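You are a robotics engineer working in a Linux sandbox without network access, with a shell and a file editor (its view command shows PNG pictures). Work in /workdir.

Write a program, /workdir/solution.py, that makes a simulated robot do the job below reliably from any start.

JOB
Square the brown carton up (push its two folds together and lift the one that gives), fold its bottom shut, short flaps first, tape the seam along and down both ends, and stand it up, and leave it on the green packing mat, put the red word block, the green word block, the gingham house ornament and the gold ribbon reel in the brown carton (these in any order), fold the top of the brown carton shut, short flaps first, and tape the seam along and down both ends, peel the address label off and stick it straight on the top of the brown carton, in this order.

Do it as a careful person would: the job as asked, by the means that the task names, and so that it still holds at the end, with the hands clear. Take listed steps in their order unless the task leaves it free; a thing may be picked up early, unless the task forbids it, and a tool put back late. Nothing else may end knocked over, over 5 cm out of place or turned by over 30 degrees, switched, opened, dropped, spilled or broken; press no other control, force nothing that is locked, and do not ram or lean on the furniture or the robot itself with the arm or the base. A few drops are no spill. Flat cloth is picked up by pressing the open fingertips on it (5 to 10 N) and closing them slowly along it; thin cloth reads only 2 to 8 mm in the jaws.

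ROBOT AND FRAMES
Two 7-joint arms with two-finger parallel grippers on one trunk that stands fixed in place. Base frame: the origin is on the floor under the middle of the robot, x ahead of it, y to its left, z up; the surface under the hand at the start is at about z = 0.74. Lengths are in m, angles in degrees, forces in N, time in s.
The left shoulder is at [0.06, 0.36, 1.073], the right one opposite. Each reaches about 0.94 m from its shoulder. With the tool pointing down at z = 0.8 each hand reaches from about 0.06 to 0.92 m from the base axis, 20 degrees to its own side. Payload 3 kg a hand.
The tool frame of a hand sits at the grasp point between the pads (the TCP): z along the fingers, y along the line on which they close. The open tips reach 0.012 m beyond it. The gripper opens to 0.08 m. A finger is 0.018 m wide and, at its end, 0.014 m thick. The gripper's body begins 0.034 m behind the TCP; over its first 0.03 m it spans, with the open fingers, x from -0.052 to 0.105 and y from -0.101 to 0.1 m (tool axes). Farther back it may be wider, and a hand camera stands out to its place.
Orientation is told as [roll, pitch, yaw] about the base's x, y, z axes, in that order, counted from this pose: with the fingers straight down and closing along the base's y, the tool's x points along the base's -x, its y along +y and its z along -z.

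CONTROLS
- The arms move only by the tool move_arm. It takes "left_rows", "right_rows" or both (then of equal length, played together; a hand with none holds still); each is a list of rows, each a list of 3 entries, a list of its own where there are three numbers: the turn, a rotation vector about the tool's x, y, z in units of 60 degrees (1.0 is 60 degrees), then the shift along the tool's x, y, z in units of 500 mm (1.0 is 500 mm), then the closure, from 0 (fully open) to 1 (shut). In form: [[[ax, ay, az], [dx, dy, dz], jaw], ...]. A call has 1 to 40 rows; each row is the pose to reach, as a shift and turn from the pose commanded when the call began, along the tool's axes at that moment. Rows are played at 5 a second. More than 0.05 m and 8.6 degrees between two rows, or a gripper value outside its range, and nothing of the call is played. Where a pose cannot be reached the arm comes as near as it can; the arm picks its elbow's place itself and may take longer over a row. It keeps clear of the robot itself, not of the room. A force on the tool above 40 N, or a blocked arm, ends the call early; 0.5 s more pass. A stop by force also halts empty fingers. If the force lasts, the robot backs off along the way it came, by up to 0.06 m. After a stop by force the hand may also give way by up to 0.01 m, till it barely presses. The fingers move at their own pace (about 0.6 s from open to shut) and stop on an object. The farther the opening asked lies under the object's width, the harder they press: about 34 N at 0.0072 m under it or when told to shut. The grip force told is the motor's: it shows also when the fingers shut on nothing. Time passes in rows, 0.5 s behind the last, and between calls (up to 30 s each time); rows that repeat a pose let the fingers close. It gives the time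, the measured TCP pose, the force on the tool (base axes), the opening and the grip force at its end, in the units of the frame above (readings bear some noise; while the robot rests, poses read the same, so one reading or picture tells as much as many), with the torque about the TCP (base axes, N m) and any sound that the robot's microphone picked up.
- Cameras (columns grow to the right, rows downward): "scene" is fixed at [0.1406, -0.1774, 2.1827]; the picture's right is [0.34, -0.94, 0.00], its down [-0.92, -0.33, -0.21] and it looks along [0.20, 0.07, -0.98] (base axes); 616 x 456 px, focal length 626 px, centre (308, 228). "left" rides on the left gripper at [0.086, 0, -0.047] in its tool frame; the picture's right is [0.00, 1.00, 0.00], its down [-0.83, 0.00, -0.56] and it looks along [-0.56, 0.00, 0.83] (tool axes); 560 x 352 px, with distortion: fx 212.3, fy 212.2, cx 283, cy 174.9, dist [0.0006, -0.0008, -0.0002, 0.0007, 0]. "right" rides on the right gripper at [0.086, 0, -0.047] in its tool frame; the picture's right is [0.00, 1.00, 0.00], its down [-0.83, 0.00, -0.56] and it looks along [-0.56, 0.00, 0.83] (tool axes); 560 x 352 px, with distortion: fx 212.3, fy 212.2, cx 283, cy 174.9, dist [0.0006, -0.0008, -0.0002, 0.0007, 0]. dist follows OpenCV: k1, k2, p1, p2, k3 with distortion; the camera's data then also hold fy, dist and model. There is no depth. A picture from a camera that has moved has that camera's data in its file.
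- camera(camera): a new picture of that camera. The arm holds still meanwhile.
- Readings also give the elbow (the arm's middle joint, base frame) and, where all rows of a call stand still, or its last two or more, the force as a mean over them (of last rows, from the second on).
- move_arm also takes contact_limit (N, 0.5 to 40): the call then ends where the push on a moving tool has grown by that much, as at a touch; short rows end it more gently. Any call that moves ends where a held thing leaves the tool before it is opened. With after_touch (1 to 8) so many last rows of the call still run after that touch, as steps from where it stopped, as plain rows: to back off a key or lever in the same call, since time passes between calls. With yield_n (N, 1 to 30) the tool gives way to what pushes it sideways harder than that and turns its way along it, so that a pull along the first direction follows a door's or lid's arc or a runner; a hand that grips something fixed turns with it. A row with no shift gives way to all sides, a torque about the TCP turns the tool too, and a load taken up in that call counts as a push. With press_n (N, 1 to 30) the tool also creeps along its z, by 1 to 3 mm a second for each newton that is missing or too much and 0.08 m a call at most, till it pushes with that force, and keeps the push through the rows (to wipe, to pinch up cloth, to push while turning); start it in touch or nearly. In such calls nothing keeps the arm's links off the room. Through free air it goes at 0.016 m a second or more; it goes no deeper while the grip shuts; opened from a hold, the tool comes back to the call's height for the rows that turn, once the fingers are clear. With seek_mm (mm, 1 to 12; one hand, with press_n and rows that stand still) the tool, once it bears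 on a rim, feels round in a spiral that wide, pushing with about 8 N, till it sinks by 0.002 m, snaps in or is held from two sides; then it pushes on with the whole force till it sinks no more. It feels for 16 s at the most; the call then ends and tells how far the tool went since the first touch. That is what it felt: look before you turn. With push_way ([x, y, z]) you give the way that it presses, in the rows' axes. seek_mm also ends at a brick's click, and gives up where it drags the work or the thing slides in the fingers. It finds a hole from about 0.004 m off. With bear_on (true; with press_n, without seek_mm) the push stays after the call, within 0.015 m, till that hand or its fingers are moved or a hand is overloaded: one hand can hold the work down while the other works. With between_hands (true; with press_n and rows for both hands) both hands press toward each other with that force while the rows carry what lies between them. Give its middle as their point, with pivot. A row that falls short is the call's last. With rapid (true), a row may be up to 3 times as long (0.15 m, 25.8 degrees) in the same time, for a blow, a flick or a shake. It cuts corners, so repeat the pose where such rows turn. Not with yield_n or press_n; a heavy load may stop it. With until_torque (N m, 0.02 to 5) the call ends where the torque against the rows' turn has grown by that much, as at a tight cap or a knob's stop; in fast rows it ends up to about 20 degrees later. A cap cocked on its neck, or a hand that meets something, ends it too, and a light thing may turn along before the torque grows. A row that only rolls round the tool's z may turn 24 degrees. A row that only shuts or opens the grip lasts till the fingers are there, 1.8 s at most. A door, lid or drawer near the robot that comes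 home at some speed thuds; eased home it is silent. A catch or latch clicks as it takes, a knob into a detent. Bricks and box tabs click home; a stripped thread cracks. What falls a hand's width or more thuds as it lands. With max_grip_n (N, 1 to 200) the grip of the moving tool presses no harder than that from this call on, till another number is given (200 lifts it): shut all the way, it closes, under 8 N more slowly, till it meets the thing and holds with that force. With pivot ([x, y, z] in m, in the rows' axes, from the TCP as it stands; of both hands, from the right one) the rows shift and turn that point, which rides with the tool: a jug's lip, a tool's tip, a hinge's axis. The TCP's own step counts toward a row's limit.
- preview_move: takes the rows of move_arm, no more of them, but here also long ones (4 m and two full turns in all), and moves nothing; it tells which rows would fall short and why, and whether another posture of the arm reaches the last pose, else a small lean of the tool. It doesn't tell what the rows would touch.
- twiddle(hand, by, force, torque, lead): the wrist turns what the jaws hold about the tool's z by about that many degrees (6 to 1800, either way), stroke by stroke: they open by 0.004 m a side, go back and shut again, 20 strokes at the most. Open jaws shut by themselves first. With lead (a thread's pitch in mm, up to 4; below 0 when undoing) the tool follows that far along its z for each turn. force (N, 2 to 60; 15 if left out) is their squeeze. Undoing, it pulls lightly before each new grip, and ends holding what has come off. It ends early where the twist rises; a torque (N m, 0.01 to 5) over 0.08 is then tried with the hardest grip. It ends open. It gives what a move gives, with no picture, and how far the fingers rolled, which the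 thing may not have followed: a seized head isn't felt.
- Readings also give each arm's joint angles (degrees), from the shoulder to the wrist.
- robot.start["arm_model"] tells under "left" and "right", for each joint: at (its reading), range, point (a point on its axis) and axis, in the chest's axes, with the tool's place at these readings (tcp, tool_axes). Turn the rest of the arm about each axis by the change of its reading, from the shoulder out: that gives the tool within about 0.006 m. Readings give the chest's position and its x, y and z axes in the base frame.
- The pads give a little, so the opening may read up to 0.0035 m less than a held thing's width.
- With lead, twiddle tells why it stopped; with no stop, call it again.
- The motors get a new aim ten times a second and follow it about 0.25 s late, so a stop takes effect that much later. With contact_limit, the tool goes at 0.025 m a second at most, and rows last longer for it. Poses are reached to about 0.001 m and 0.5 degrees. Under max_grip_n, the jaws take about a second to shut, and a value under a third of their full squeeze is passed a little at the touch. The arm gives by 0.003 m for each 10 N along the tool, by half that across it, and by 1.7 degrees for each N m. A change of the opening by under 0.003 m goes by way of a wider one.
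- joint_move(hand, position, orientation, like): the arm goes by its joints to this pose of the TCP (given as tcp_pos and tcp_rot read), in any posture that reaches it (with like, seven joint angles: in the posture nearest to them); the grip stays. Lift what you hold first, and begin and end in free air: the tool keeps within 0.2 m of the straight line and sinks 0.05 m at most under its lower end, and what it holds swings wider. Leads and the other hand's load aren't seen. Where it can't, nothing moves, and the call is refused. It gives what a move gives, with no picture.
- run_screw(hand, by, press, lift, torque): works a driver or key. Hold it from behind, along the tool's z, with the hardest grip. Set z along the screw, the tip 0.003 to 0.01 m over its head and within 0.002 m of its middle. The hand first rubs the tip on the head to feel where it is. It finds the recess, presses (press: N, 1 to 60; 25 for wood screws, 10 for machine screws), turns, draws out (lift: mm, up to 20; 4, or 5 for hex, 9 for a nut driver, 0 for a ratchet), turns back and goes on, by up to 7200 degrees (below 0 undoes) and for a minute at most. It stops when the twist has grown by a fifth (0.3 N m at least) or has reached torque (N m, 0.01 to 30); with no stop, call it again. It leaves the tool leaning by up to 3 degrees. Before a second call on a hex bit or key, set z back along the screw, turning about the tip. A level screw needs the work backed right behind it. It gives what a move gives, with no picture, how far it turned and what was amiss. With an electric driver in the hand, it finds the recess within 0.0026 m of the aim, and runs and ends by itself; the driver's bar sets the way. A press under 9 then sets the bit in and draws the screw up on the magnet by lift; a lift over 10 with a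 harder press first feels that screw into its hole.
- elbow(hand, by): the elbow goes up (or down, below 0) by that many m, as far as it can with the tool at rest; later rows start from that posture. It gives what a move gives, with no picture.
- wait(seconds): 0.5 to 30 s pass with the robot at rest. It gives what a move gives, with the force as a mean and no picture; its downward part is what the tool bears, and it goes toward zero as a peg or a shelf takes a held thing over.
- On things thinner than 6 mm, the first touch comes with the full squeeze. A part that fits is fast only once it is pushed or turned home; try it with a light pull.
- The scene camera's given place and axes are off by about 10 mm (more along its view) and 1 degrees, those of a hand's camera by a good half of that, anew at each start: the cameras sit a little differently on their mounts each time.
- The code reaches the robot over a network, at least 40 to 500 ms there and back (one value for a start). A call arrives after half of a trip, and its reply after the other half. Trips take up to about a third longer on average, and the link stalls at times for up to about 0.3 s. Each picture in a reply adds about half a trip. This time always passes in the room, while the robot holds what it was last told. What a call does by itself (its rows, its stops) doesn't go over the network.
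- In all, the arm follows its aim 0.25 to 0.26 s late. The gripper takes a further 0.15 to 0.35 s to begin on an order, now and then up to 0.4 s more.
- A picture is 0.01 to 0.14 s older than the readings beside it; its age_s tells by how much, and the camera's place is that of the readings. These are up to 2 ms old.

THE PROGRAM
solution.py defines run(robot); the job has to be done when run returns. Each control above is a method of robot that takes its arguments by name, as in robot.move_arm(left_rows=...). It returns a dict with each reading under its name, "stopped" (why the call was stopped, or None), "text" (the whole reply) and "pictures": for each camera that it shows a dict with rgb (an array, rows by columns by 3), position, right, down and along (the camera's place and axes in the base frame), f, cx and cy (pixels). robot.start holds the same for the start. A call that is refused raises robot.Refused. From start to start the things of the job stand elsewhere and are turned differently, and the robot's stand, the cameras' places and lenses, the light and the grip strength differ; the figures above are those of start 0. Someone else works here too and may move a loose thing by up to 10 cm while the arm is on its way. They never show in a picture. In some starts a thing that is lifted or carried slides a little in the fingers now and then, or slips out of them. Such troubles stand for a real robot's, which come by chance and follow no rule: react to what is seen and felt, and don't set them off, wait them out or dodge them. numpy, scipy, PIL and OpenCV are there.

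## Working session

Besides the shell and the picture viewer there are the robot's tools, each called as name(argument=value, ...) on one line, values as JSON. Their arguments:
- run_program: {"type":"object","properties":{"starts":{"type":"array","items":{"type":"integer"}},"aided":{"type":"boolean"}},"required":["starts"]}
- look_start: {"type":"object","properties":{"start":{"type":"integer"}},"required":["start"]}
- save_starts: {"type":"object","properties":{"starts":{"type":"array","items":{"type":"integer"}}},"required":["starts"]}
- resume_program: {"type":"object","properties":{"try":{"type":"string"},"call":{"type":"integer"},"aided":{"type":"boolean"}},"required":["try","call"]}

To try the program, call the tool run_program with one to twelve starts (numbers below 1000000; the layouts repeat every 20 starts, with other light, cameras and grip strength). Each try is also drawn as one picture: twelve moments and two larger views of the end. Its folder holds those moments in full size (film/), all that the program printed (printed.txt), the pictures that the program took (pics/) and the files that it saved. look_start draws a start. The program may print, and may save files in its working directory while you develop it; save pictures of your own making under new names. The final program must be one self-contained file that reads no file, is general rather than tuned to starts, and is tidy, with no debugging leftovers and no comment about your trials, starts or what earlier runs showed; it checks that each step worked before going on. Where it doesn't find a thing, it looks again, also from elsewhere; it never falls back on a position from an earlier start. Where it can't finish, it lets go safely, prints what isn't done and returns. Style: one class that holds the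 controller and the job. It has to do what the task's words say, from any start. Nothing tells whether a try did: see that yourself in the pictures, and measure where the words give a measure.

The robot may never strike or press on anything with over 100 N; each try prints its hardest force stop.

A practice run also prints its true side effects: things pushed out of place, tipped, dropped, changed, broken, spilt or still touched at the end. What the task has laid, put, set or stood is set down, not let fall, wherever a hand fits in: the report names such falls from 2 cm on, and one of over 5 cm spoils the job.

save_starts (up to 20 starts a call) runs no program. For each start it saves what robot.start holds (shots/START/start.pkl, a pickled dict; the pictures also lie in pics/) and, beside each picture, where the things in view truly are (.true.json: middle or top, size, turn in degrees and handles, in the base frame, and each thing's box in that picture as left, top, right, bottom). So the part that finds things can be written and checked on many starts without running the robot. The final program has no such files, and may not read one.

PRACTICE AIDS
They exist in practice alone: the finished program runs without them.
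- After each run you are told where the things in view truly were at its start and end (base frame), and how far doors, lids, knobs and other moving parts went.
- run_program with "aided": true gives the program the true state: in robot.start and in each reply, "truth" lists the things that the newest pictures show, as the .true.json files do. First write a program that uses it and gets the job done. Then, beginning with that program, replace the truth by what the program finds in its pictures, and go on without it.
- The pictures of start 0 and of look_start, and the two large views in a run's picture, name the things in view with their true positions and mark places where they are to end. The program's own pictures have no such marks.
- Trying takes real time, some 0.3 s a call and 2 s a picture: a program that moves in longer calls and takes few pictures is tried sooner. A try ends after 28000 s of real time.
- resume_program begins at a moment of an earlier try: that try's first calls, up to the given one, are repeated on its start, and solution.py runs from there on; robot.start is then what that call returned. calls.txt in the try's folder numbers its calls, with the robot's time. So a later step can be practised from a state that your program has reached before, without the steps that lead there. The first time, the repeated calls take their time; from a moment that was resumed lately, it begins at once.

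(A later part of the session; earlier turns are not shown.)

```bash
cd /workdir; cat src/p5.py src/p6.py
```

```text
    # ---------------------------------------------------------------- taping

    def gun_grasp(self):
        """The right hand's pose on the handle of the gun as it lies."""
        place, yaw = self.things['tape gun']
        return level(place + heading(yaw) * GUN_GRIP, GUN_HEIGHT), leaning(heading(yaw), GUN_TILT)

    def gun_pose(self, along, up, lean, across=0.0):
        """The right hand's pose with the roller's axle at this place over the carton's top.

        The gun travels along u, handle first; `lean` is its slope from the upright.
        """
        nose, side = -Z * cos(lean) - self.u * sin(lean), np.cross(Z, self.u)
        gun = np.column_stack([nose, np.cross(side, nose), side])
        roller = self.centre + self.u * along + side * across + Z * (LONG_HINGE + BOARD / 2 + up)
        return roller - gun @ (ROLLER - X * GUN_GRIP), gun @ leaning(X, GUN_TILT)

    def holder_pose(self, along, angle=90, up=0.0):
        """The left hand's pose with a fingertip on each long flap, the flaps folded in by `angle`.

        The fingers stand aslant across the seam, so that the hand can lean away from the other arm.
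        """
        w = np.cross(Z, self.u)
        finger = w * (HALF_W - BOARD / 2 - 0.058 * sin(angle)) + self.u * (0.02 if along > 0 else 0)
        R = leaning(unit(np.cross(Z, finger)) * np.sign(along), 30 if along > 0 else 20, -np.sign(along))
        tips = self.centre + self.u * along + Z * (LONG_HINGE + BOARD / 2 + 0.058 * cos(angle) + up)
        return tips - tip_edge(R, -Z), R, max(1 - np.linalg.norm(finger) / 0.04, 0)

    def take_gun(self):
        """Comes down behind the handle and slides up to it, till its tail rests against the hand."""
        place, yaw = self.things['tape gun']
        ahead = heading(yaw)
        self.things['tape gun'] = place + 0.003 * ahead, yaw
        p, R = self.gun_grasp()
        self.swing('right', (p - 0.018 * ahead + 0.25 * Z, R))
        self.move(right=[(p - 0.018 * ahead + 0.06 * Z, R, 0.3), (p - 0.018 * ahead, R)], speed=0.15)
        self.move(right=(p, R), speed=0.02)
        if not 0.012 < self.grip('right', 1.0, max_grip_n=200) < 0.03:
            raise Trouble('the tape gun is not in the hand')
        self.move(right=(p + 0.02 * Z, R), speed=0.05)
        self.move(right=(p + 0.33 * Z, R), speed=0.15)

    def return_gun(self):
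        p, R = self.gun_grasp()
        self.move(right=(p + 0.33 * Z, R))
        self.move(right=(p + 0.025 * Z, R), speed=0.15)
        self.move(right=(p, R), speed=0.03)
        self.grip('right', 0.3)
        self.move(right=(p + 0.07 * Z, R), speed=0.1)
        self.rise('right')

    def hold_down(self, along):
        self.move(left=self.holder_pose(along, 90, -0.001), speed=0.03)
        self.move(left=self.aim['left'], still=7, press_n=15, bear_on=True,
                  push_way=(self.aim['left'][1].T @ -Z).tolist())

    def run_roller(self, pose, normal, gain, offset, stations, push):
        """Presses the roller on a face and rolls it through the stations; returns the last offset.

        pose(station, offset) is the hand's pose, with the offset counted along the face's normal.
        """
        self.move(right=pose(stations[0], offset), speed=0.05, still=3)
        first = offset
        for station in stations:
            for _ in range(16):
                offset -= np.clip((push - (self.force('right') - self.weight) @ normal) * gain, -0.002, 0.002)
                if abs(first - offset) > 0.03:
                    raise Trouble('the tape roller does not find the carton')
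                self.move(right=pose(station, offset), speed=0.03, spin=15, still=4)
                if (self.force('right') - self.weight) @ normal > push - 1:
                    break
        return offset

    def tape_seam(self):
        """Tapes up one end, along the seam and down the other, with the left hand holding the flaps."""
        u, w = self.u, np.cross(Z, self.u)
        p, R, jaw = self.holder_pose(0.072, 44, 0.045)
        self.swing('left', (p - 0.17 * w + 0.03 * Z, R))
        self.move(right=[self.gun_pose(0.1, 0.09, 35), self.gun_pose(-0.155, 0.085, 30),
                         self.gun_pose(-0.16, 0.02, 12), self.gun_pose(-0.15, -0.02, 3)], still=8)
        self.weight = self.force('right')

        self.move(left=[(p - 0.07 * w, R, jaw), (p, R), self.holder_pose(0.072, 44, 0.012)], speed=0.12)
        self.move(left=[self.holder_pose(0.072, angle) for angle in range(44, 90, 7)], speed=0.02)
        self.hold_down(0.072)

        self.move(right=self.gun_pose(-0.145, -0.047, 3), speed=0.1)
        out = self.run_roller(lambda up, out: self.gun_pose(-out, up, 3), -u, 0.001, 0.134,
                              np.linspace(-0.047, -0.008, 5), 5.5)
        self.move(right=[self.gun_pose(-out - 0.011, -0.008, 3), self.gun_pose(-out - 0.011, 0.02, 3),
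                         self.gun_pose(-0.106, 0.022, 3)], speed=0.05)

        def on_top(along, up):
            return self.gun_pose(along, up, np.interp(along, [-0.106, -0.05, -0.01, 0.1], [3, -22, -22, 55]))
        up = self.run_roller(on_top, Z, 0.0003, 0.02, np.linspace(-0.106, -0.01, 9), 7)
        self.move(left=self.holder_pose(0.072, 90, 0.02), speed=0.04)
        p, R, _ = self.holder_pose(0.072, 90, 0.05)
        self.move(left=[(p, R), (p - 0.2 * w + 0.05 * Z, R)], speed=0.15)
        self.run_roller(on_top, Z, 0.0003, up, np.linspace(-0.01, 0.106, 13), 7)

        p, R, jaw = self.holder_pose(-0.05, 90, 0.06)
        self.move(left=[(p - 0.15 * w + 0.05 * Z, R, jaw), (p, R), self.holder_pose(-0.05, 90, 0.012)], speed=0.15)
        self.hold_down(-0.05)
        self.move(right=[self.gun_pose(0.106, 0.022, 55), self.gun_pose(0.134, 0.02, 65),
                         self.gun_pose(0.134, -0.008, 68)], speed=0.05, spin=15)
        out = self.run_roller(lambda up, out: self.gun_pose(out, up, 68), u, 0.0004, 0.132,
                              np.linspace(-0.008, -0.047, 5), 6)
        self.cut(out)

    def cut(self, out):
        self.move(right=self.gun_pose(out + 0.11, -0.04, 68), speed=0.05)
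        self.move(right=self.gun_pose(out + 0.1, 0.1, 50, 0.05), speed=0.1)
        self.move(left=self.holder_pose(-0.05, 90, 0.03), speed=0.05)
        self.rise('left')


    # --------------------------------------------------------------- packing

    @staticmethod
    def item_pose(name, middle, T, gap, pitch=None):
        """The left hand's pose on a thing whose axes T run across it, along it and up."""
        length, width, height = ITEMS[name]
        grasp = vec(0, 0.007 * (length > 0.08), height / 2 - 0.001)
        R = T @ leaning(Y, SLOTS[name][-1] if pitch is None else pitch, camera=1)
        return middle + T @ grasp, R, max(1 - (width + 2 * gap) / 0.08, 0)

    @staticmethod
    def strain(p, R):
        """What it costs the left arm to reach a pose near its limits, counted as lost room."""
        wrist = level(p - 0.21 * R[:, 2] - vec(0.06, 0.36, 0))
        twist = abs(wrap(bearing(R[:, 0]) - bearing(wrist) + 225))
        return 0.00002 * twist + 0.002 * max(twist - 150, 0) + 0.3 * max(0.25 - np.linalg.norm(wrist), 0)

    def item_grasp(self, name, things, loose=False):
        """The best pose for picking a thing up among the others, and the hand's room in it.

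        A loose grasp may be askew, and serves only to move the thing to a better place.
        """
        place, yaw = things[name]
        middle = level(place, TABLE + ITEMS[name][2] / 2)
        skews = range(0, 180, 20) if 'reel' in name else [0, -30, 30] + [90] * ('house' in name) if loose else [0]
        ways = [(pitch, roll) for pitch in (0, 15, 30) for roll in (0, -8, 8)] if loose else [(None, 0)]
        options = []
        for skew, side, (pitch, roll) in itertools.product(skews, (-90, 90), ways):
            pose = self.item_pose(name, middle, turn(Z, yaw + side + skew) @ turn(Y, roll), 0.01 + 0.01 * loose, pitch)
            room = clearance(hand_points(*pose), {other: things[other] for other in things if other != name})
            cost = self.strain(*pose[:2]) - min(room, 0.012) + loose * (0.003 * (skew != 0) + 0.0004 * abs(roll))
            options.append((cost, pose, room))
        return min(options, key=lambda option: option[0])[1:]

    def packing_spot(self):
        """The place on the mat where the open carton is least in the way of picking the things up."""
        def cost(centre):
            things = {**self.things, 'open carton': (level(centre), -90)}
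            room = 0.0
            for name in SLOTS:
                room += min(self.item_grasp(name, things)[1], 0.015)
                del things[name]
            return 0.05 * np.linalg.norm(level(centre) - vec(0.52, -0.14, 0)) + max(-0.25 - centre[1], 0) - room

        return min((level(self.mat + vec(x, y, 0), UPRIGHT) for x in np.arange(-0.07, 0.071, 0.02)
                    for y in np.arange(-0.08, 0.081, 0.02) if 0.46 < self.mat[0] + x < 0.53), key=cost)

    def holds(self, name):
        return self.read['left_grip_width'] > min(ITEMS[name][1], 0.036) - 0.006

    def lift(self, name, pose):
        """Picks a thing up from the table with the left hand; tells whether the hand has it."""
        p, R, jaw = pose
        self.swing('left', (level(p, self.free_height()), R))
        self.move(left=(p + 0.035 * Z, R, jaw), speed=0.15)
        if not self.move(left=(p, R), contact_limit=5)['stopped']:
            self.grip('left', 1.0, max_grip_n=200)
            if not self.holds(name):
                self.grip('left', jaw)
        self.move(left=self.shifted('left', 0.015 * Z), speed=0.04)
        self.move(left=(level(p, self.free_height()), R), speed=0.12)
        return self.jaw['left'] == 1.0 and self.holds(name)

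    def set_down(self, pose, like=None):
        """Lowers what the left hand holds and lets it go, unless something is in the way."""
        p, R, jaw = pose
        self.swing('left', (level(p, self.free_height()), R), like)
        self.move(left=(p + 0.045 * Z, R), speed=0.1)
        self.move(left=(p, R), contact_limit=5)
        there = self.pose('left')[0][2] < p[2] + 0.006
        if there:
            self.grip('left', jaw)
        self.move(left=self.shifted('left', 0.03 * Z), speed=0.04)
        self.rise('left')
        return there

    def make_room(self, name, things):
        """Moves a thing to a place where the hand can take it as the carton needs."""
        (p, R, jaw), _ = self.item_grasp(name, things, loose=True)
        place, yaw = things[name]
        others = {other: things[other] for other in things if other != name}
        options = []
        for x, y, angle in itertools.product(np.arange(-0.11, 0.1, 0.03), np.arange(0.22, 0.41, 0.03), range(-90, 91, 45)):
            goal, T = self.mat + vec(x, y, 0), turn(Z, angle)
            pose = goal + T @ (p - place) + 0.001 * Z, T @ R, jaw
            rooms = [clearance(hand_points(*pose), others), clearance(level(goal, TABLE)[None], others) - 0.05]
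            regrasp, room = self.item_grasp(name, {**things, name: (goal, yaw + angle)})
            cost = self.strain(*pose[:2]) + self.strain(*regrasp[:2]) + 0.02 * np.linalg.norm(goal - place)
            options.append((cost - 2 * min(*rooms, 0.015) - min(room, 0.03), pose, (goal, yaw + angle)))
        _, pose, thing = min(options, key=lambda option: option[0])
        if self.lift(name, (p, R, jaw)):
            if not self.set_down(pose) and not self.set_down((p, R, jaw)):
                raise Trouble('the %s cannot be set down' % name)
            self.things[name] = thing

    def pick(self, name):
        for attempt in range(6):
            self.find_item(name)
            things = {**self.things, 'open carton': (level(self.centre), bearing(self.u))}
            pose, room = self.item_grasp(name, things)
            if room < 0.006 and attempt < 3:
                self.make_room(name, things)
            elif self.lift(name, pose):
                return
        raise Trouble('the %s cannot be picked up' % name)

    def put_in(self, name):
        facing, along, across, up, roll, yaw, _ = SLOTS[name]
        F = turn(Z, bearing(self.u) + facing)
        middle = level(self.centre, FLOOR) + F @ vec(along, across, up + ITEMS[name][2] / 2)
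        pose = self.item_pose(name, middle, F @ turn(Z, yaw) @ turn(Y, -roll), 0.007)
        if not self.set_down(pose, [45, 30, 15, 100, 0, 40, facing - 110]):
            raise Trouble('the hand does not get down into the carton')
        del self.things[name]
```

```bash
cd /workdir; cat dev/d.py dev/vh.py dev/v1.py dev/x4.py dev/x5.py dev/b.sh dev/last.sh dev/m; ls runs | tail -40
```

```text
import json, os, sys, traceback, pickle
def fmt(x):
    if isinstance(x,np.ndarray): return np.array2string(x,precision=3,suppress_small=True,separator=',').replace(' ','')
    return '%.3f'%x if isinstance(x,float) else str(x)
class Dev(Packer):
    def __init__(s,robot):
        s.f=open('log.txt','a'); s.n=0; s.T={}; s.now={}; s.tf=open('truth.jsonl','a'); s.npic=0
        s.note(robot.start)
        if 'left_tcp_pos' not in robot.start:
            r=robot.wait(seconds=0.5); s.n+=1; s.note(r); robot.start=r
        super().__init__(robot)
        r=s.read
        s.jaw={h:(0.0 if r[h+'_grip_width']>0.078 else 1.0 if r[h+'_grip_force']>1 else float(np.clip(1-r[h+'_grip_width']/0.08,0,1))) for h in HANDS}
    def log(s,*a): s.f.write('#%d '%s.n+' '.join(fmt(x) for x in a)+'\n'); s.f.flush()
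    def note(s,r):
        tr=r.get('truth')
        if tr is not None:
            if isinstance(tr,dict): tr=tr.get('things',tr)
            s.now={t['name']:t for t in tr}; s.T.update(s.now)
            s.tf.write(json.dumps({'n':s.n,'t':r.get('t'),'truth':tr})+'\n'); s.tf.flush()
    def call(s,control,**a):
        s.n+=1
        r=super().call(control,**a); s.note(r)
        keys=('t:','left_','right_','chest','left joints','right joints','stops so far')
        ex=[l for l in r['text'].split('\n') if l and not l.startswith(keys)] if control!='camera' else []
        if ex and not (r['stopped'] and 'contact_limit' in a): s.log(' !','|'.join(ex)[:260])
        if control=='camera':
            for c,P in r['pictures'].items():
                if c==a['camera']:
                    name='p%03d_%s'%(s.n,c); cv2.imwrite(name+'.png',P['rgb'][:,:,::-1])
                    d={k:(v.tolist() if isinstance(v,np.ndarray) else v) for k,v in P.items() if k!='rgb'}
                    if c!='scene': p,R=s.pose(c); d.update(tcp=p.tolist(),R=R.tolist(),mount=s.mount[c].tolist(),width=s.read[c+'_grip_width'])
                    d['truth']=s.T; json.dump(d,open(name+'.json','w'))
        return r
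    def q(s,h): return np.round(s.read[h+'_joint angles']).astype(int)
    def angles(s): return ' '.join('%s=%d'%(''.join(w[0] for w in k.split()[2:]),t['now']) for k,t in sorted(s.now.items()) if 'now' in t and (t['now'] or 'wall' in k))
    def st(s,tag=''):
        s.call('wait',seconds=0.5); s.log(tag,'t=%d'%s.read['t'],'L',s.force('left').round(1),'R',s.force('right').round(1),s.angles())
    def pic(s,c): return s.call('camera',camera=c)['pictures'][c]
    def dump(s,key='carton'):
        for k,t in sorted(s.now.items()):
            if key in k and 'leaflet' not in k: s.log('  ',k.replace('brown carton ',''),*[vec(*t[q]) if isinstance(t[q],list) else t[q] for q in ('centre','pivot','top','now','yaw','tilt') if q in t])
    def true_things(s):
        T=s.T
        for k in list(ITEMS)+['label feeder']:
            if k in T: s.things[k]=(level(T[k]['centre']),T[k]['yaw']+90*('house' in k))
        for k in T:
            if k.endswith('tape gun'): s.things['tape gun']=(level(T[k]['handles'][0]),T[k]['yaw'])
        if 'green packing mat' in T: s.mat=level(T['green packing mat']['top'])
def guarded(robot,fn,cls=None):
    d=(cls or Dev)(robot)
    try: fn(d)
    except Exception as e:
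        d.log('EXC',repr(e)[:300],[ (f.name,f.lineno) for f in traceback.extract_tb(e.__traceback__)][-5:],d.q('left'),d.q('right'))
    d.log('END t=%d'%d.read['t'])
class Aided(Dev):
    verbose=False
    def survey(d):
        down=lambda y: view_pose(vec(0.46,y,1.2),vec(0.54,y,TABLE),Y)
        d.move(down(0.1),down(-0.36)); d.pic('left'); d.pic('right'); d.true_things()
        tg={'left':d.mat+vec(0.03,0.26,TABLE),'right':d.mat+vec(0.02,-0.2,TABLE)}
        def place(h,yaw,back,z):
            yaw=yaw*SIDE[h]
            return view_pose(tg[h]-heading(yaw)*back+Z*z,tg[h],heading(yaw+90))
        for st in ((70,0.06,0.34),(0,0.12,0.3),(-60,0.06,0.34)):
            d.move_both(place,[st]); d.pic('left'); d.pic('right')
        d.park('left'); d.park('right'); d.pic('scene'); d.true_things()
    def tflat(d):
        t=d.T['brown carton inside']; u=heading(t['yaw']); v=np.cross(Z,u)
        return level(t['top'])+0.044*v+u*(FLAT_L/2-0.11),t['yaw']
    def find_flat(d,middle=None,yaw=None):
        if middle is not None:
            d.look(level(middle,TABLE))
        r=d.tflat(); d.log('flat',*r,'exp',middle,yaw); return r
    def move(d,*a,**k):
        r=super().move(*a,**k)
        if d.verbose and d.verbose() and k.get('still'): d.log(d.aim['right'][0],'L',d.force('left').round(1),'R',d.force('right').round(1),d.angles())
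        return r
    def tcarton(d,z):
        """true centre and u from the pivots of visible flaps"""
        d.dump()
    def look(d,t,h='right'):
        o='left' if h=='right' else 'right'
        d.park(o); d.swing(h,view_pose(t+vec(-0.08,0,0.3),t,Y)); d.pic(h)
    def tpose(d,z=None,yaw=None):
        """carton centre and u from the truth of walls/flap pivots seen now"""
        N={k.replace('brown carton ',''):t for k,t in d.now.items() if k.startswith('brown carton ')}
        yaw=bearing(d.u) if yaw is None else yaw; z=d.centre[2] if z is None else z
        ax=[vec(*t['axis']) for k,t in N.items() if 'flap' in k and k.split()[0] in('front','back')]
        u=unit(level(sum(a*np.sign(a@heading(yaw)) for a in ax))); w=np.cross(Z,u); cs=[]
        for k,t in N.items():
            if 'flap' not in k: continue
            p=level(t['pivot']); s=k.split()[0]
            if s in('left','right'): c=p+u*0.1115*(1 if s=='left' else -1)
            elif z==LYING: c=p
            else: c=p-w*0.0765*(1 if (s=='back')==(z==UPENDED) else -1)
            if z==LYING: c=c+w*(0.051 if s in('front','back') else 0.047)*(1 if 'bottom' in k else -1)
            cs.append(c)
        c=level(np.mean(cs,0),z); d.log('true',c,bearing(u),'off',(c-d.centre)*1000,'spread %.1f'%(np.ptp(cs,axis=0).max()*1000),d.angles()); d.centre,d.u=c,u
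    def find_carton(d): d.look(d.centre); d.tpose()
    def run_roller(d,pose,normal,*a):
        mv=d.move; tr=[]
        def m(*x,**k):
            r=mv(*x,**k); tr.append('%.1f'%((d.force('right')-d.weight)@normal)); return r
        d.move=m
        try: o=super().run_roller(pose,normal,*a)
        finally: del d.move; d.log('roller',' '.join(tr),d.angles(),d.q('right'))
        d.log('  offset',o,d.read['right_grip_width']); return o
    def peek(d,h,eye,t):
        al=unit(t-eye); r0=unit(np.cross(Z,al))
        for k in (0,1):
            try: d.swing(h,view_pose(eye,t,r0 if k==0 else -r0)); return d.pic(h)
            except Trouble as e: d.log('peek',str(e)[:80])
    def find_item(d,name):
        d.look(level(d.things[name][0],TABLE),'left'); t=d.T[name]; d.things[name]=(level(t['centre']),t['yaw']+90*('house' in name)); d.log(name,*d.things[name])
def gunrel(d,tag=''):
    t=d.T['red tape gun']; p,R=d.pose('right'); G=R@leaning(X,GUN_TILT).T
    h=G.T@(vec(*t['handles'][0])-p); c=G.T@(vec(*t['centre'])-p)
    d.log('gun',tag,'handle',(h*1000).round(1),'centre',(c*1000).round(1),t['tilt'],d.read['right_grip_width'],d.read['right_grip_force'])
import sys,glob,json,time,os; sys.path.insert(0,'/workdir')
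from solution import *
np.set_printoptions(precision=1,suppress=True,linewidth=200)
class Off(Packer):
    def __init__(s): s.mount={h:np.zeros(6) for h in HANDS}; s.jaw={h:0 for h in HANDS}; s.things={}; s.T={}
    def call(s,c,camera): return {'pictures':{camera:s.P}}
    def load(s,f):
        f=f[:-4] if f.endswith('png') else f; P=json.load(open(f+'.json')); P['rgb']=cv2.imread(f+'.png')[:,:,::-1].copy(); s.P=P; s.T=P['truth']
        v=s.picture(f.split('_')[-1]); v['rgb']=P['rgb']; v['T']=P['truth']; v['name']=f; return v
def draw(v,model,place,yaw,sc=2):
    im=cv2.resize(v['rgb'][:,:,::-1],None,fx=sc,fy=sc,interpolation=cv2.INTER_CUBIC)
    for cue,pts,w in model(v,place,yaw,0.002):
        if cue in('edge cos',):
            for a,b in zip(*project(v,pts)): cv2.circle(im,(int(a*sc+sc/2),int(b*sc+sc/2)),1,(255,255,0),-1)
    return im
def tile(ims,cols,out='/workdir/view/a.png'):
    ims=[i if i.ndim==3 else cv2.cvtColor((np.clip(i,0,1)*255).astype(np.uint8),cv2.COLOR_GRAY2BGR) for i in ims]
    ims+=[ims[0]*0]*(-len(ims)%cols); cv2.imwrite(out,np.vstack([np.hstack(ims[i:i+cols]) for i in range(0,len(ims),cols)]))
def err(p,y,tp,ty,per=360): return '(%4.1f %4.1f %4.1f)'%(*((p-tp)[:2]*1000),wrap(y-ty,per))
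from vh import *
def one(r):
    o=Off(); t0=time.time(); fs=sorted(glob.glob(r+'/p0*_[lr]*.png')); V=[o.load(f) for f in fs[:8]]; T=o.T; out=[r[-3:]]
    o.mat,_,s=o.fit(V[:2],o.mat_model,vec(0.52,-0.16,0),0,0.16,0,0.2,0.01)
    m,y,sf=o.fit(V[:2],o.flat_model,o.mat,0,0.18,180,0.2,0.01); t1=time.time()
    res=[o.calibrate(V,m,y) for _ in range(2)]
    m,y,sf2=o.fit(V[:2],o.flat_model,m,y,0.01,3,0.2,0.003)
    out+=['mat %.2f'%s,err(o.mat,0,level(T['green packing mat']['top']),0),'res %.2f'%(res[1]*1000),'flat %.2f %.2f'%(sf,sf2),err(m,y,*Aided.tflat(o)),'\n   ']
    json.dump({h:o.mount[h].tolist() for h in HANDS},open(r+'/mount.json','w'))
    L=[V[0],V[4],V[6]]; Dev.true_things(o); TT=o.things
    for k in ITEMS:
        p,y,s=o.fit(L,o.item_model(k),o.mat+vec(0.04,0.32,0),0,0.22,0 if 'reel' in k else 180 if 'house' in k else 90,0.04)
        out+=[k.split()[-1][:4],'%.2f'%s,err(p,y,*TT[k],1e-3 if 'reel' in k else 180)]
    p,y,s=o.fit(L,o.label_model,o.mat+vec(0.16,0.3,0),0,0.16,60,0.05); t=T['address label']; out+=['lab %.2f'%s,err(p,y,level(t['centre']),t['yaw']+90)]
    p,y,s=o.fit([V[1],V[7]],o.gun_model,o.mat+vec(-0.04,-0.34,0),0,0.18,60,0.12); out+=['gun %.2f'%s,err(p,y,*TT['tape gun']),'t %.0f'%(time.time()-t0)]
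    W=[o.load(f) for f in fs[8:]]; out+=['\n    above']
    p,y,s=o.fit(W[:1],o.gun_model,*TT['tape gun'],0.12,30,0.12); out+=['gun %.2f'%s,err(p,y,*TT['tape gun'])]
    for k,v in (('red word block',W[1]),('green word block',W[1]),('gingham house ornament',W[2]),('gold ribbon reel',W[2])):
        p,y,s=o.fit([v],o.item_model(k),*TT[k],0.12,0 if 'reel' in k else 180 if 'house' in k else 90,0.04)
        out+=[k.split()[-1][:4],'%.2f'%s,err(p,y,*TT[k],1e-3 if 'reel' in k else 180)]
    if len(W)>3: p,y,s=o.fit(W[3:],o.label_model,level(t['centre']),0,0.1,60,0.05); out+=['lab %.2f'%s,err(p,y,level(t['centre']),t['yaw']+90)]
    return ' '.join(map(str,out))
import multiprocessing as mp
with mp.Pool(2) as p:
    for l in p.map(one,sys.argv[1:] or sorted(glob.glob('/workdir/runs/057*'))): print(l)
def lab(d,tag):
    t=d.T['address label']; p,R=d.pose('left'); c=vec(*t['centre'])-d.centre; d.log(tag,(vec(c@d.u,c@np.cross(Z,d.u),c[2]-0.0525)*1000).round(1),t['yaw'],t['tilt'],t['foot_top_z'],d.read['left_grip_width'],vec(*d.read['left_contact_force']))
def job(d):
    d.mat=vec(0.466,-0.185,0); d.u=heading(-90); d.centre=vec(0.497,-0.165,UPRIGHT); d.pic('scene'); d.true_things(); d.jaw['left']=1.0
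    d.move(left=d.shifted('left',0.12*Z)); d.park('right')
    a=d.u; w=np.cross(Z,a); L=d.centre-0.034*w+0.0525*Z
    R=axes(a*cos(55)-Z*sin(55),-w)
    def at(ang,r=0.076): return L+0.045*a+r*(Z*sin(ang)-a*cos(ang))-0.012*R[:,2],R
    d.swing('left',(at(55)[0]+0.06*Z,R),[53,35,-12,105,86,37,-27]); d.log(d.q('left'))
    d.peek('right',L+0.14*a+0.12*w+0.1*Z,L)
    d.move(left=at(55),speed=0.05,still=2); lab(d,'touch'); d.pic('right')
    d.move(left=[at(k) for k in (48,40,32)],speed=0.02,still=2); lab(d,'half'); d.pic('right')
    d.move(left=[at(k,0.075) for k in (25,18,12)],speed=0.02,still=2); lab(d,'down'); d.pic('right'); d.pic('left')
    d.grip('left',0.8); lab(d,'open'); d.pic('left')
    d.move(left=d.shifted('left',-0.015*a),speed=0.01,still=2); lab(d,'back'); d.pic('left')
    d.move(left=d.shifted('left',-0.03*a),speed=0.01,still=2); lab(d,'back'); d.pic('left'); d.pic('right')
    d.rise('left'); lab(d,'up'); d.pic('right'); d.st('LAID')
def run(robot): guarded(robot,job,Aided)
def job(d):
    d.move(*(view_pose(vec(0.42,y,1.2),vec(0.53,y-0.15*(y+0.14),TABLE),Y) for y in (0.09,-0.37))); d.pic('left'); d.pic('right'); d.true_things()
    def place(hand,yaw,x,y,z):
        out=-SIDE[hand]*Y
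        return view_pose(d.mat+X*x+out*y+Z*(TABLE+z),d.mat+X*0.02+out*(y-0.11)+Z*TABLE,heading(90+SIDE[hand]*yaw))
    for st in ((70,-0.02,0.27,0.36),(0,-0.12,0.19,0.34),(-70,0.04,0.2,0.38)):
        d.move_both(place,[st]); d.pic('left'); d.pic('right'); d.log(d.q('left'),d.q('right'))
    d.true_things(); d.park('left'); d.park('right')
    over=lambda p,z: view_pose(level(p,TABLE+z),level(p,TABLE)+0.02*X,Y)
    d.swing('right',over(d.things['tape gun'][0]+0.08*heading(d.things['tape gun'][1]),0.33)); d.pic('right')
    for k in ('red word block','gingham house ornament'):
        d.swing('left',over(d.things[k][0],0.3)); d.pic('left')
    d.swing('left',over(vec(*d.T['address label']['centre']),0.3)); d.pic('left')
def run(robot): guarded(robot,job,Aided)
#!/bin/bash
# b.sh exp.py : src + dev/d.py + exp -> solution.py
cd /workdir; cat src/p[0-8]*.py dev/d.py "$@" > solution.py; python3 -m py_compile solution.py
#!/bin/bash
d=$(ls -d /workdir/runs/* | sort | tail -1); rm -f /workdir/last; ln -s $d /workdir/last; echo $d; cut -c1-${1:-220} $d/log.txt
#!/bin/bash
# m cols scale files(relative to last run) -> view/a.png
cd /workdir/last; rm -f /workdir/view/a.png; python3 /workdir/dev/mont.py /workdir/view/a.png $@
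025_start0
026_start0
027_start0
028_start0
029_start0
030_start0
031_start0
032_start0
033_start0
034_start0
035_start110
036_start0
037_start0
038_start0
039_start0
040_start0
041_start0
042_start0
043_start0
044_start0
045_start0
046_start0
047_start0
048_start0
049_start0
050_start0
051_start0
052_start0
053_start0
054_start0
055_start0
056_start0
057_start21
057_start23
057_start25
057_start26
057_start28
057_start29
057_start31
057_start37
```

```bash
cd /workdir; ls runs/043_start0 runs/044_start0 runs/051_start0 runs/052_start0| head -120
```

```text
runs/043_start0:
calls.txt
film
film.png
log.txt
p002_scene.json
p002_scene.png
p004_right.json
p004_right.png
p016_right.json
p016_right.png
p031_right.json
p031_right.png
p042_right.json
p042_right.png
p050_right.json
p050_right.png
p138_right.json
p138_right.png
p147_right.json
p147_right.png
p149_right.json
p149_right.png
p153_left.json
p153_left.png
pics
printed.txt
solution.py
truth.jsonl

runs/044_start0:
calls.txt
film
film.png
log.txt
p002_scene.json
p002_scene.png
p004_right.json
p004_right.png
p031_right.json
p031_right.png
p046_right.json
p046_right.png
p057_right.json
p057_right.png
p068_right.json
p068_right.png
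p070_scene.json
p070_scene.png
pics
printed.txt
solution.py
truth.jsonl

runs/051_start0:
calls.txt
film
film.png
log.txt
p002_scene.json
p002_scene.png
p004_right.json
p004_right.png
p007_left.json
p007_left.png
p022_left.json
p022_left.png
p031_right.json
p031_right.png
p041_left.json
p041_left.png
p043_left.json
p043_left.png
p052_right.json
p052_right.png
p062_left.json
p062_left.png
p075_right.json
p075_right.png
p090_right.json
p090_right.png
p101_right.json
p101_right.png
p208_right.json
p208_right.png
p223_right.json
p223_right.png
pics
printed.txt
solution.py
truth.jsonl

runs/052_start0:
calls.txt
film
film.png
log.txt
p001_scene.json
p001_scene.png
p008_right.json
p008_right.png
p094_right.json
p094_right.png
p103_right.json
p103_right.png
p118_right.json
p118_right.png
pics
printed.txt
solution.py
truth.jsonl
```

```bash
cd /workdir; dev/m 2 1 ../057_start21/p003_left.png ../057_start21/p002_left.png 2>&1 | tail -1; ls runs/057_start21; cat dev/mont.py
```

```text
calls.txt
film
film.png
log.txt
mount.json
p002_left.json
p002_left.png
p003_right.json
p003_right.png
p005_left.json
p005_left.png
p006_right.json
p006_right.png
p008_left.json
p008_left.png
p009_right.json
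p009_right.png
p011_left.json
p011_left.png
p012_right.json
p012_right.png
p016_right.json
p016_right.png
p018_left.json
p018_left.png
p020_left.json
p020_left.png
p022_left.json
p022_left.png
pics
printed.txt
solution.py
truth.jsonl
import sys, cv2, numpy as np, os
# usage: mont.py out cols scale [r180] files...
out=sys.argv[1]; cols=int(sys.argv[2]); sc=float(sys.argv[3]); fs=sys.argv[4:]
rot=False
if fs[0]=='r180': rot=True; fs=fs[1:]
ims=[]
for f in fs:
    im=cv2.imread(f)
    if rot: im=im[::-1,::-1].copy()
    im=cv2.resize(im,None,fx=sc,fy=sc,interpolation=cv2.INTER_CUBIC if sc>1 else cv2.INTER_AREA)
    cv2.putText(im,os.path.basename(f)[:-4],(3,14),0,0.5,(0,255,255),1)
    ims.append(im)
H=max(i.shape[0] for i in ims); W=max(i.shape[1] for i in ims)
rows=(len(ims)+cols-1)//cols
M=np.zeros((rows*H,cols*W,3),np.uint8)
for k,im in enumerate(ims): M[k//cols*H:k//cols*H+im.shape[0],k%cols*W:k%cols*W+im.shape[1]]=im
cv2.imwrite(out,M)
```

```bash
cd /workdir; python3 dev/mont.py view/a.png 3 1 runs/043_start0/p004_right.png runs/043_start0/p016_right.png runs/043_start0/p031_right.png runs/043_start0/p042_right.png runs/043_start0/p138_right.png runs/044_start0/p031_right.png runs/044_start0/p046_right.png runs/051_start0/p075_right.png runs/052_start0/p118_right.png
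```

```text
(no output)
```

View /workdir/view/a.png

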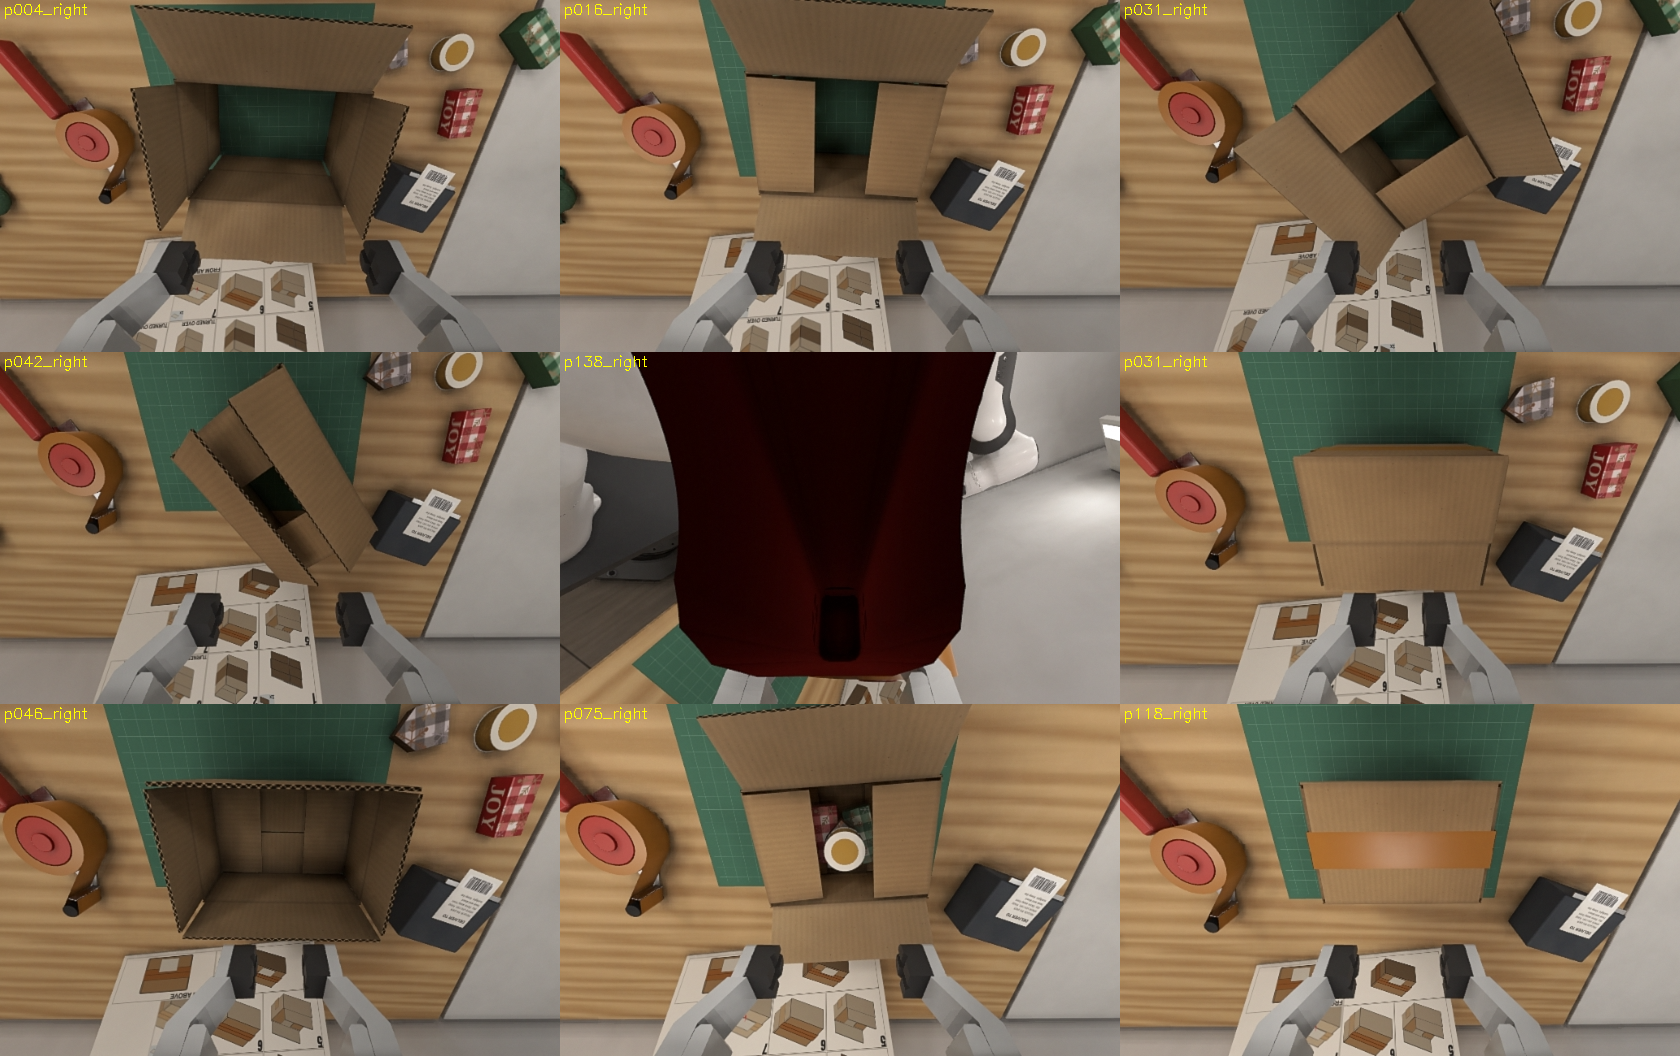

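```bash
cd /workdir; for r in 053 054 055; do echo == $r; sed -n '/^def gunrel/,$p' runs/${r}_start0/solution.py | tail -n +5; cut -c1-200 runs/${r}_start0/log.txt; done; cut -c1-200 runs/056_start0/log.txt
```

```text
== 053
def lab(d,tag):
    t=d.T['address label']; p,R=d.pose('left'); d.log(tag,{k:v for k,v in t.items() if k not in('box','name')},'tool',(R.T@(vec(*t['centre'])-p)*1000).round(1),d.read['left_grip_width'],vec(*d.read['left_contact_force']),d.T['label feeder']['centre'])
def job(d):
    d.mat=vec(0.466,-0.185,0); d.u=heading(-90); d.centre=vec(0.497,-0.165,UPRIGHT); d.pic('scene'); d.true_things()
    d.peek('right',vec(0.47,-0.40,0.9),vec(0.497,-0.27,0.79))
    t=d.T['address label']; a=heading(t['yaw']+90); c=vec(*t['centre']); s=np.cross(Z,a)
    tip=c-a*0.023
    eye=tip-s*0.14+Z*0.1
    d.peek('right',eye,tip)
    R=axes(a*cos(45)-Z*sin(45),s); p=tip-0.012*R[:,2]
    d.swing('left',(p-0.05*a+0.12*Z,R)); d.log(d.q('left'))
    d.move(left=[(p-0.05*a,R,0.6)],speed=0.1); d.pic('left'); d.move(left=(p,R),speed=0.03); lab(d,'at'); d.pic('right'); d.pic('left')
    d.grip('left',1.0,max_grip_n=200); lab(d,'shut'); d.pic('right')
    for k in (0.01,0.025,0.05,0.08):
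        d.move(left=(p-k*R[:,2],R),speed=0.02,still=3); lab(d,'pull')
        if k>0.02: d.pic('right')
    d.pic('left'); d.st('HELD')
def run(robot): guarded(robot,job,Aided)
#6 EXC Trouble('the left arm cannot get there: it found no way there; nothing moved') [('guarded', 824), ('job', 902), ('swing', 258)] [17,-25,0,143,0,62,18] [32,29,11,111,34,16,-60]
#6 END t=1362
== 054
def lab(d,tag):
    t=d.T['address label']; p,R=d.pose('left'); d.log(tag,{k:v for k,v in t.items() if k not in('box','name')},'tool',(R.T@(vec(*t['centre'])-p)*1000).round(1),d.read['left_grip_width'],vec(*d.read['left_contact_force']),d.T['label feeder']['centre'])
def job(d):
    d.mat=vec(0.466,-0.185,0); d.u=heading(-90); d.centre=vec(0.497,-0.165,UPRIGHT); d.pic('scene'); d.true_things()
    t=d.T['address label']; a=heading(t['yaw']+90); c=vec(*t['centre']); s=np.cross(Z,a)
    tip=c-a*0.023
    R=axes(a*cos(55)-Z*sin(55),-s); p=tip-0.012*R[:,2]
    d.swing('left',(p-0.05*a+0.12*Z,R),[60,38,-30,120,120,16,-10]); d.log(d.q('left'))
    d.move(left=[(p-0.05*a,R,0.6)],speed=0.1); d.pic('left'); d.move(left=(p,R),speed=0.03); lab(d,'at'); d.log(d.q('left'))
    eye=tip-s*0.2+Z*0.07+0.07*a
    d.peek('right',eye,tip)
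    d.pic('left')
    d.grip('left',1.0,max_grip_n=200); lab(d,'shut'); d.pic('right'); d.pic('left')
    for k in (0.01,0.025,0.05,0.08):
        d.move(left=(p-k*R[:,2],R),speed=0.02,still=3); lab(d,'pull')
        if k>0.02: d.pic('right')
    d.pic('left'); d.st('HELD')
def run(robot): guarded(robot,job,Aided)
#2 [61,7,-26,139,99,-6,5]
#5 at {'centre': [0.611, 0.14, 0.817], 'size': [0.06, 0.09, 0.0], 'yaw': -110.0, 'tilt': 0, 'foot_top_z': [0.815, 0.818]} tool [-0.2,-20.2,23.] 0.033 [-1.2,-0.4,0.] [0.647, 0.127, 0.777]
#5 [65,34,-35,123,131,10,-18]
#9  ! stopped in row 1 (left hand): the force on the tool passed its limit at 40 N (the readings are from after the stop); the commanded pose is now the measured one
#9 EXC Trouble('a move was stopped: stopped in row 1 (left hand): the force on the tool passed its limit at 40 N (the readings are from after the stop); the commanded pose is now the measured one') [(
#9 END t=1370
== 055
def lab(d,tag):
    t=d.T['address label']; p,R=d.pose('left'); d.log(tag,{k:v for k,v in t.items() if k not in('box','name')},'tool',(R.T@(vec(*t['centre'])-p)*1000).round(1),d.read['left_grip_width'],vec(*d.read['left_contact_force']),d.T['label feeder']['centre'])
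def job(d):
    d.mat=vec(0.466,-0.185,0); d.u=heading(-90); d.centre=vec(0.497,-0.165,UPRIGHT); d.pic('scene'); d.true_things()
    t=d.T['address label']; a=heading(t['yaw']+90); c=vec(*t['centre']); s=np.cross(Z,a)
    tip=c-a*0.027+0.003*Z
    R=axes(a*cos(55)-Z*sin(55),-s); p=tip-0.012*R[:,2]
    d.swing('left',(p-0.05*a+0.12*Z,R),[60,38,-30,120,120,16,-10]); d.log(d.q('left'))
    d.move(left=[(p-0.05*a,R,0.6)],speed=0.1); d.pic('left'); d.move(left=(p,R),speed=0.03); lab(d,'at'); d.log(d.q('left'))
    eye=tip-s*0.2+Z*0.07+0.07*a
    d.peek('right',eye,tip)
    d.pic('left')
    d.grip('left',1.0,max_grip_n=200); lab(d,'shut'); d.pic('right'); d.pic('left')
    for k in (0.01,0.025,0.05,0.08):
        d.move(left=(p-k*R[:,2],R),speed=0.02,still=3); lab(d,'pull')
        if k>0.02: d.pic('right')
    d.pic('left'); d.st('HELD')
def run(robot): guarded(robot,job,Aided)
#2 [62,6,-27,140,96,-6,8]
#5 at {'centre': [0.611, 0.14, 0.815], 'size': [0.06, 0.09, 0.0], 'yaw': -110.0, 'tilt': 0, 'foot_top_z': [0.815, 0.816]} tool [0.,-20.9,29.7] 0.032 [-0.2,-0.8,0.] [0.647, 0.127, 0.777]
#5 [67,34,-37,124,130,10,-17]
#9 shut {'centre': [0.606, 0.142, 0.84], 'size': [0.06, 0.09, 0.0], 'yaw': -110.0, 'tilt': 56, 'foot_top_z': [0.815, 0.864]} tool [-0.1,-22.3,13.2] 0.000 [2.1,-1.,21.4] [0.647, 0.127, 0.777]
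#12 pull {'centre': [0.606, 0.143, 0.828], 'size': [0.06, 0.09, 0.0], 'yaw': -110.0, 'tilt': 29, 'foot_top_z': [0.813, 0.842]} tool [-0.9,-23.2,26.4] 0.000 [-0.9,-0.1,0.2] [0.647, 0.127, 0.777]
#13 pull {'centre': [0.6, 0.144, 0.833], 'size': [0.06, 0.09, 0.0], 'yaw': -110.0, 'tilt': 20, 'foot_top_z': [0.815, 0.85]} tool [0.,-21.,34.] 0.000 [-0.3,-0.4,0.1] [0.647, 0.127, 0.777]
#15 pull {'centre': [0.584, 0.15, 0.843], 'size': [0.06, 0.09, 0.0], 'yaw': -110.0, 'tilt': 38, 'foot_top_z': [0.815, 0.871]} tool [-0.3,-12.3,40.9] 0.000 [0.4,-0.4,0.3] [0.647, 0.127, 0.777]
#17 pull {'centre': [0.557, 0.16, 0.857], 'size': [0.06, 0.09, 0.0], 'yaw': -110.0, 'tilt': 59, 'foot_top_z': [0.819, 0.896]} tool [-0.1,3.3,43.1] 0.000 [0.3,-0.4,0.4] [0.647, 0.127, 0.777]
#20 HELD t=1385 L [-0.1,0.2,0.] R [-0.2,0.1,0.1] btf=90 bw=90 ftf=90 ltf=93 lw=89 rtf=94 rw=89
#20 END t=1385
#4 [72,18,-22,116,62,32,2]
#7 touch [18.,-33.,37.] -180.000 56 [0.844, 0.919] 0.000 [-0.4,-0.6,-0.7]
#9 half [9.,-34.,26.] -180.000 35 [0.844, 0.898] 0.000 [-0.2,-0.2,0.]
#11 down [3.,-33.,13.] -180.000 6 [0.844, 0.872] 0.000 [-0.1,-2.,-0.6]
#14 open [-1.,-33.,11.] -180.000 10 [0.844, 0.868] 0.016 [0.,0.4,0.8]
#16 back [-7.,-34.,7.] 179.000 10 [0.845, 0.859] 0.016 [1.,0.,-0.9]
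#18 back [-8.,-34.,-0.] 179.000 0 [0.844, 0.845] 0.016 [0.7,0.,0.1]
#21 up [-8.,-34.,-0.] 179.000 0 [0.844, 0.845] 0.016 [-0.1,-0.1,-0.4]
#23 LAID t=1425 L [0.2,-0.1,0.] R [-0.1,-0.,0.1] btf=90 bw=90 ftf=90 ltf=92 lw=89 rtf=94 rw=89
#23 END t=1425
```

```bash
cd /workdir; ls runs/055_start0 runs/056_start0 | tr '\n' ' '; python3 dev/mont.py view/a.png 3 1 $(ls runs/055_start0/p*_[lr]*.png | tail -4) $(ls runs/056_start0/p*_[lr]*.png | sed -n '1p;2p;5p;8p;10p')
```

```text
runs/055_start0: calls.txt film film.png log.txt p001_scene.json p001_scene.png p004_left.json p004_left.png p007_right.json p007_right.png p008_left.json p008_left.png p010_right.json p010_right.png p011_left.json p011_left.png p014_right.json p014_right.png p016_right.json p016_right.png p018_right.json p018_right.png p019_left.json p019_left.png pics printed.txt solution.py truth.jsonl  runs/056_start0: calls.txt film film.png log.txt p001_scene.json p001_scene.png p006_right.json p006_right.png p008_right.json p008_right.png p010_right.json p010_right.png p012_right.json p012_right.png p013_left.json p013_left.png p015_left.json p015_left.png p017_left.json p017_left.png p019_left.json p019_left.png p020_right.json p020_right.png p022_right.json p022_right.png pics printed.txt solution.py truth.jsonl 
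```

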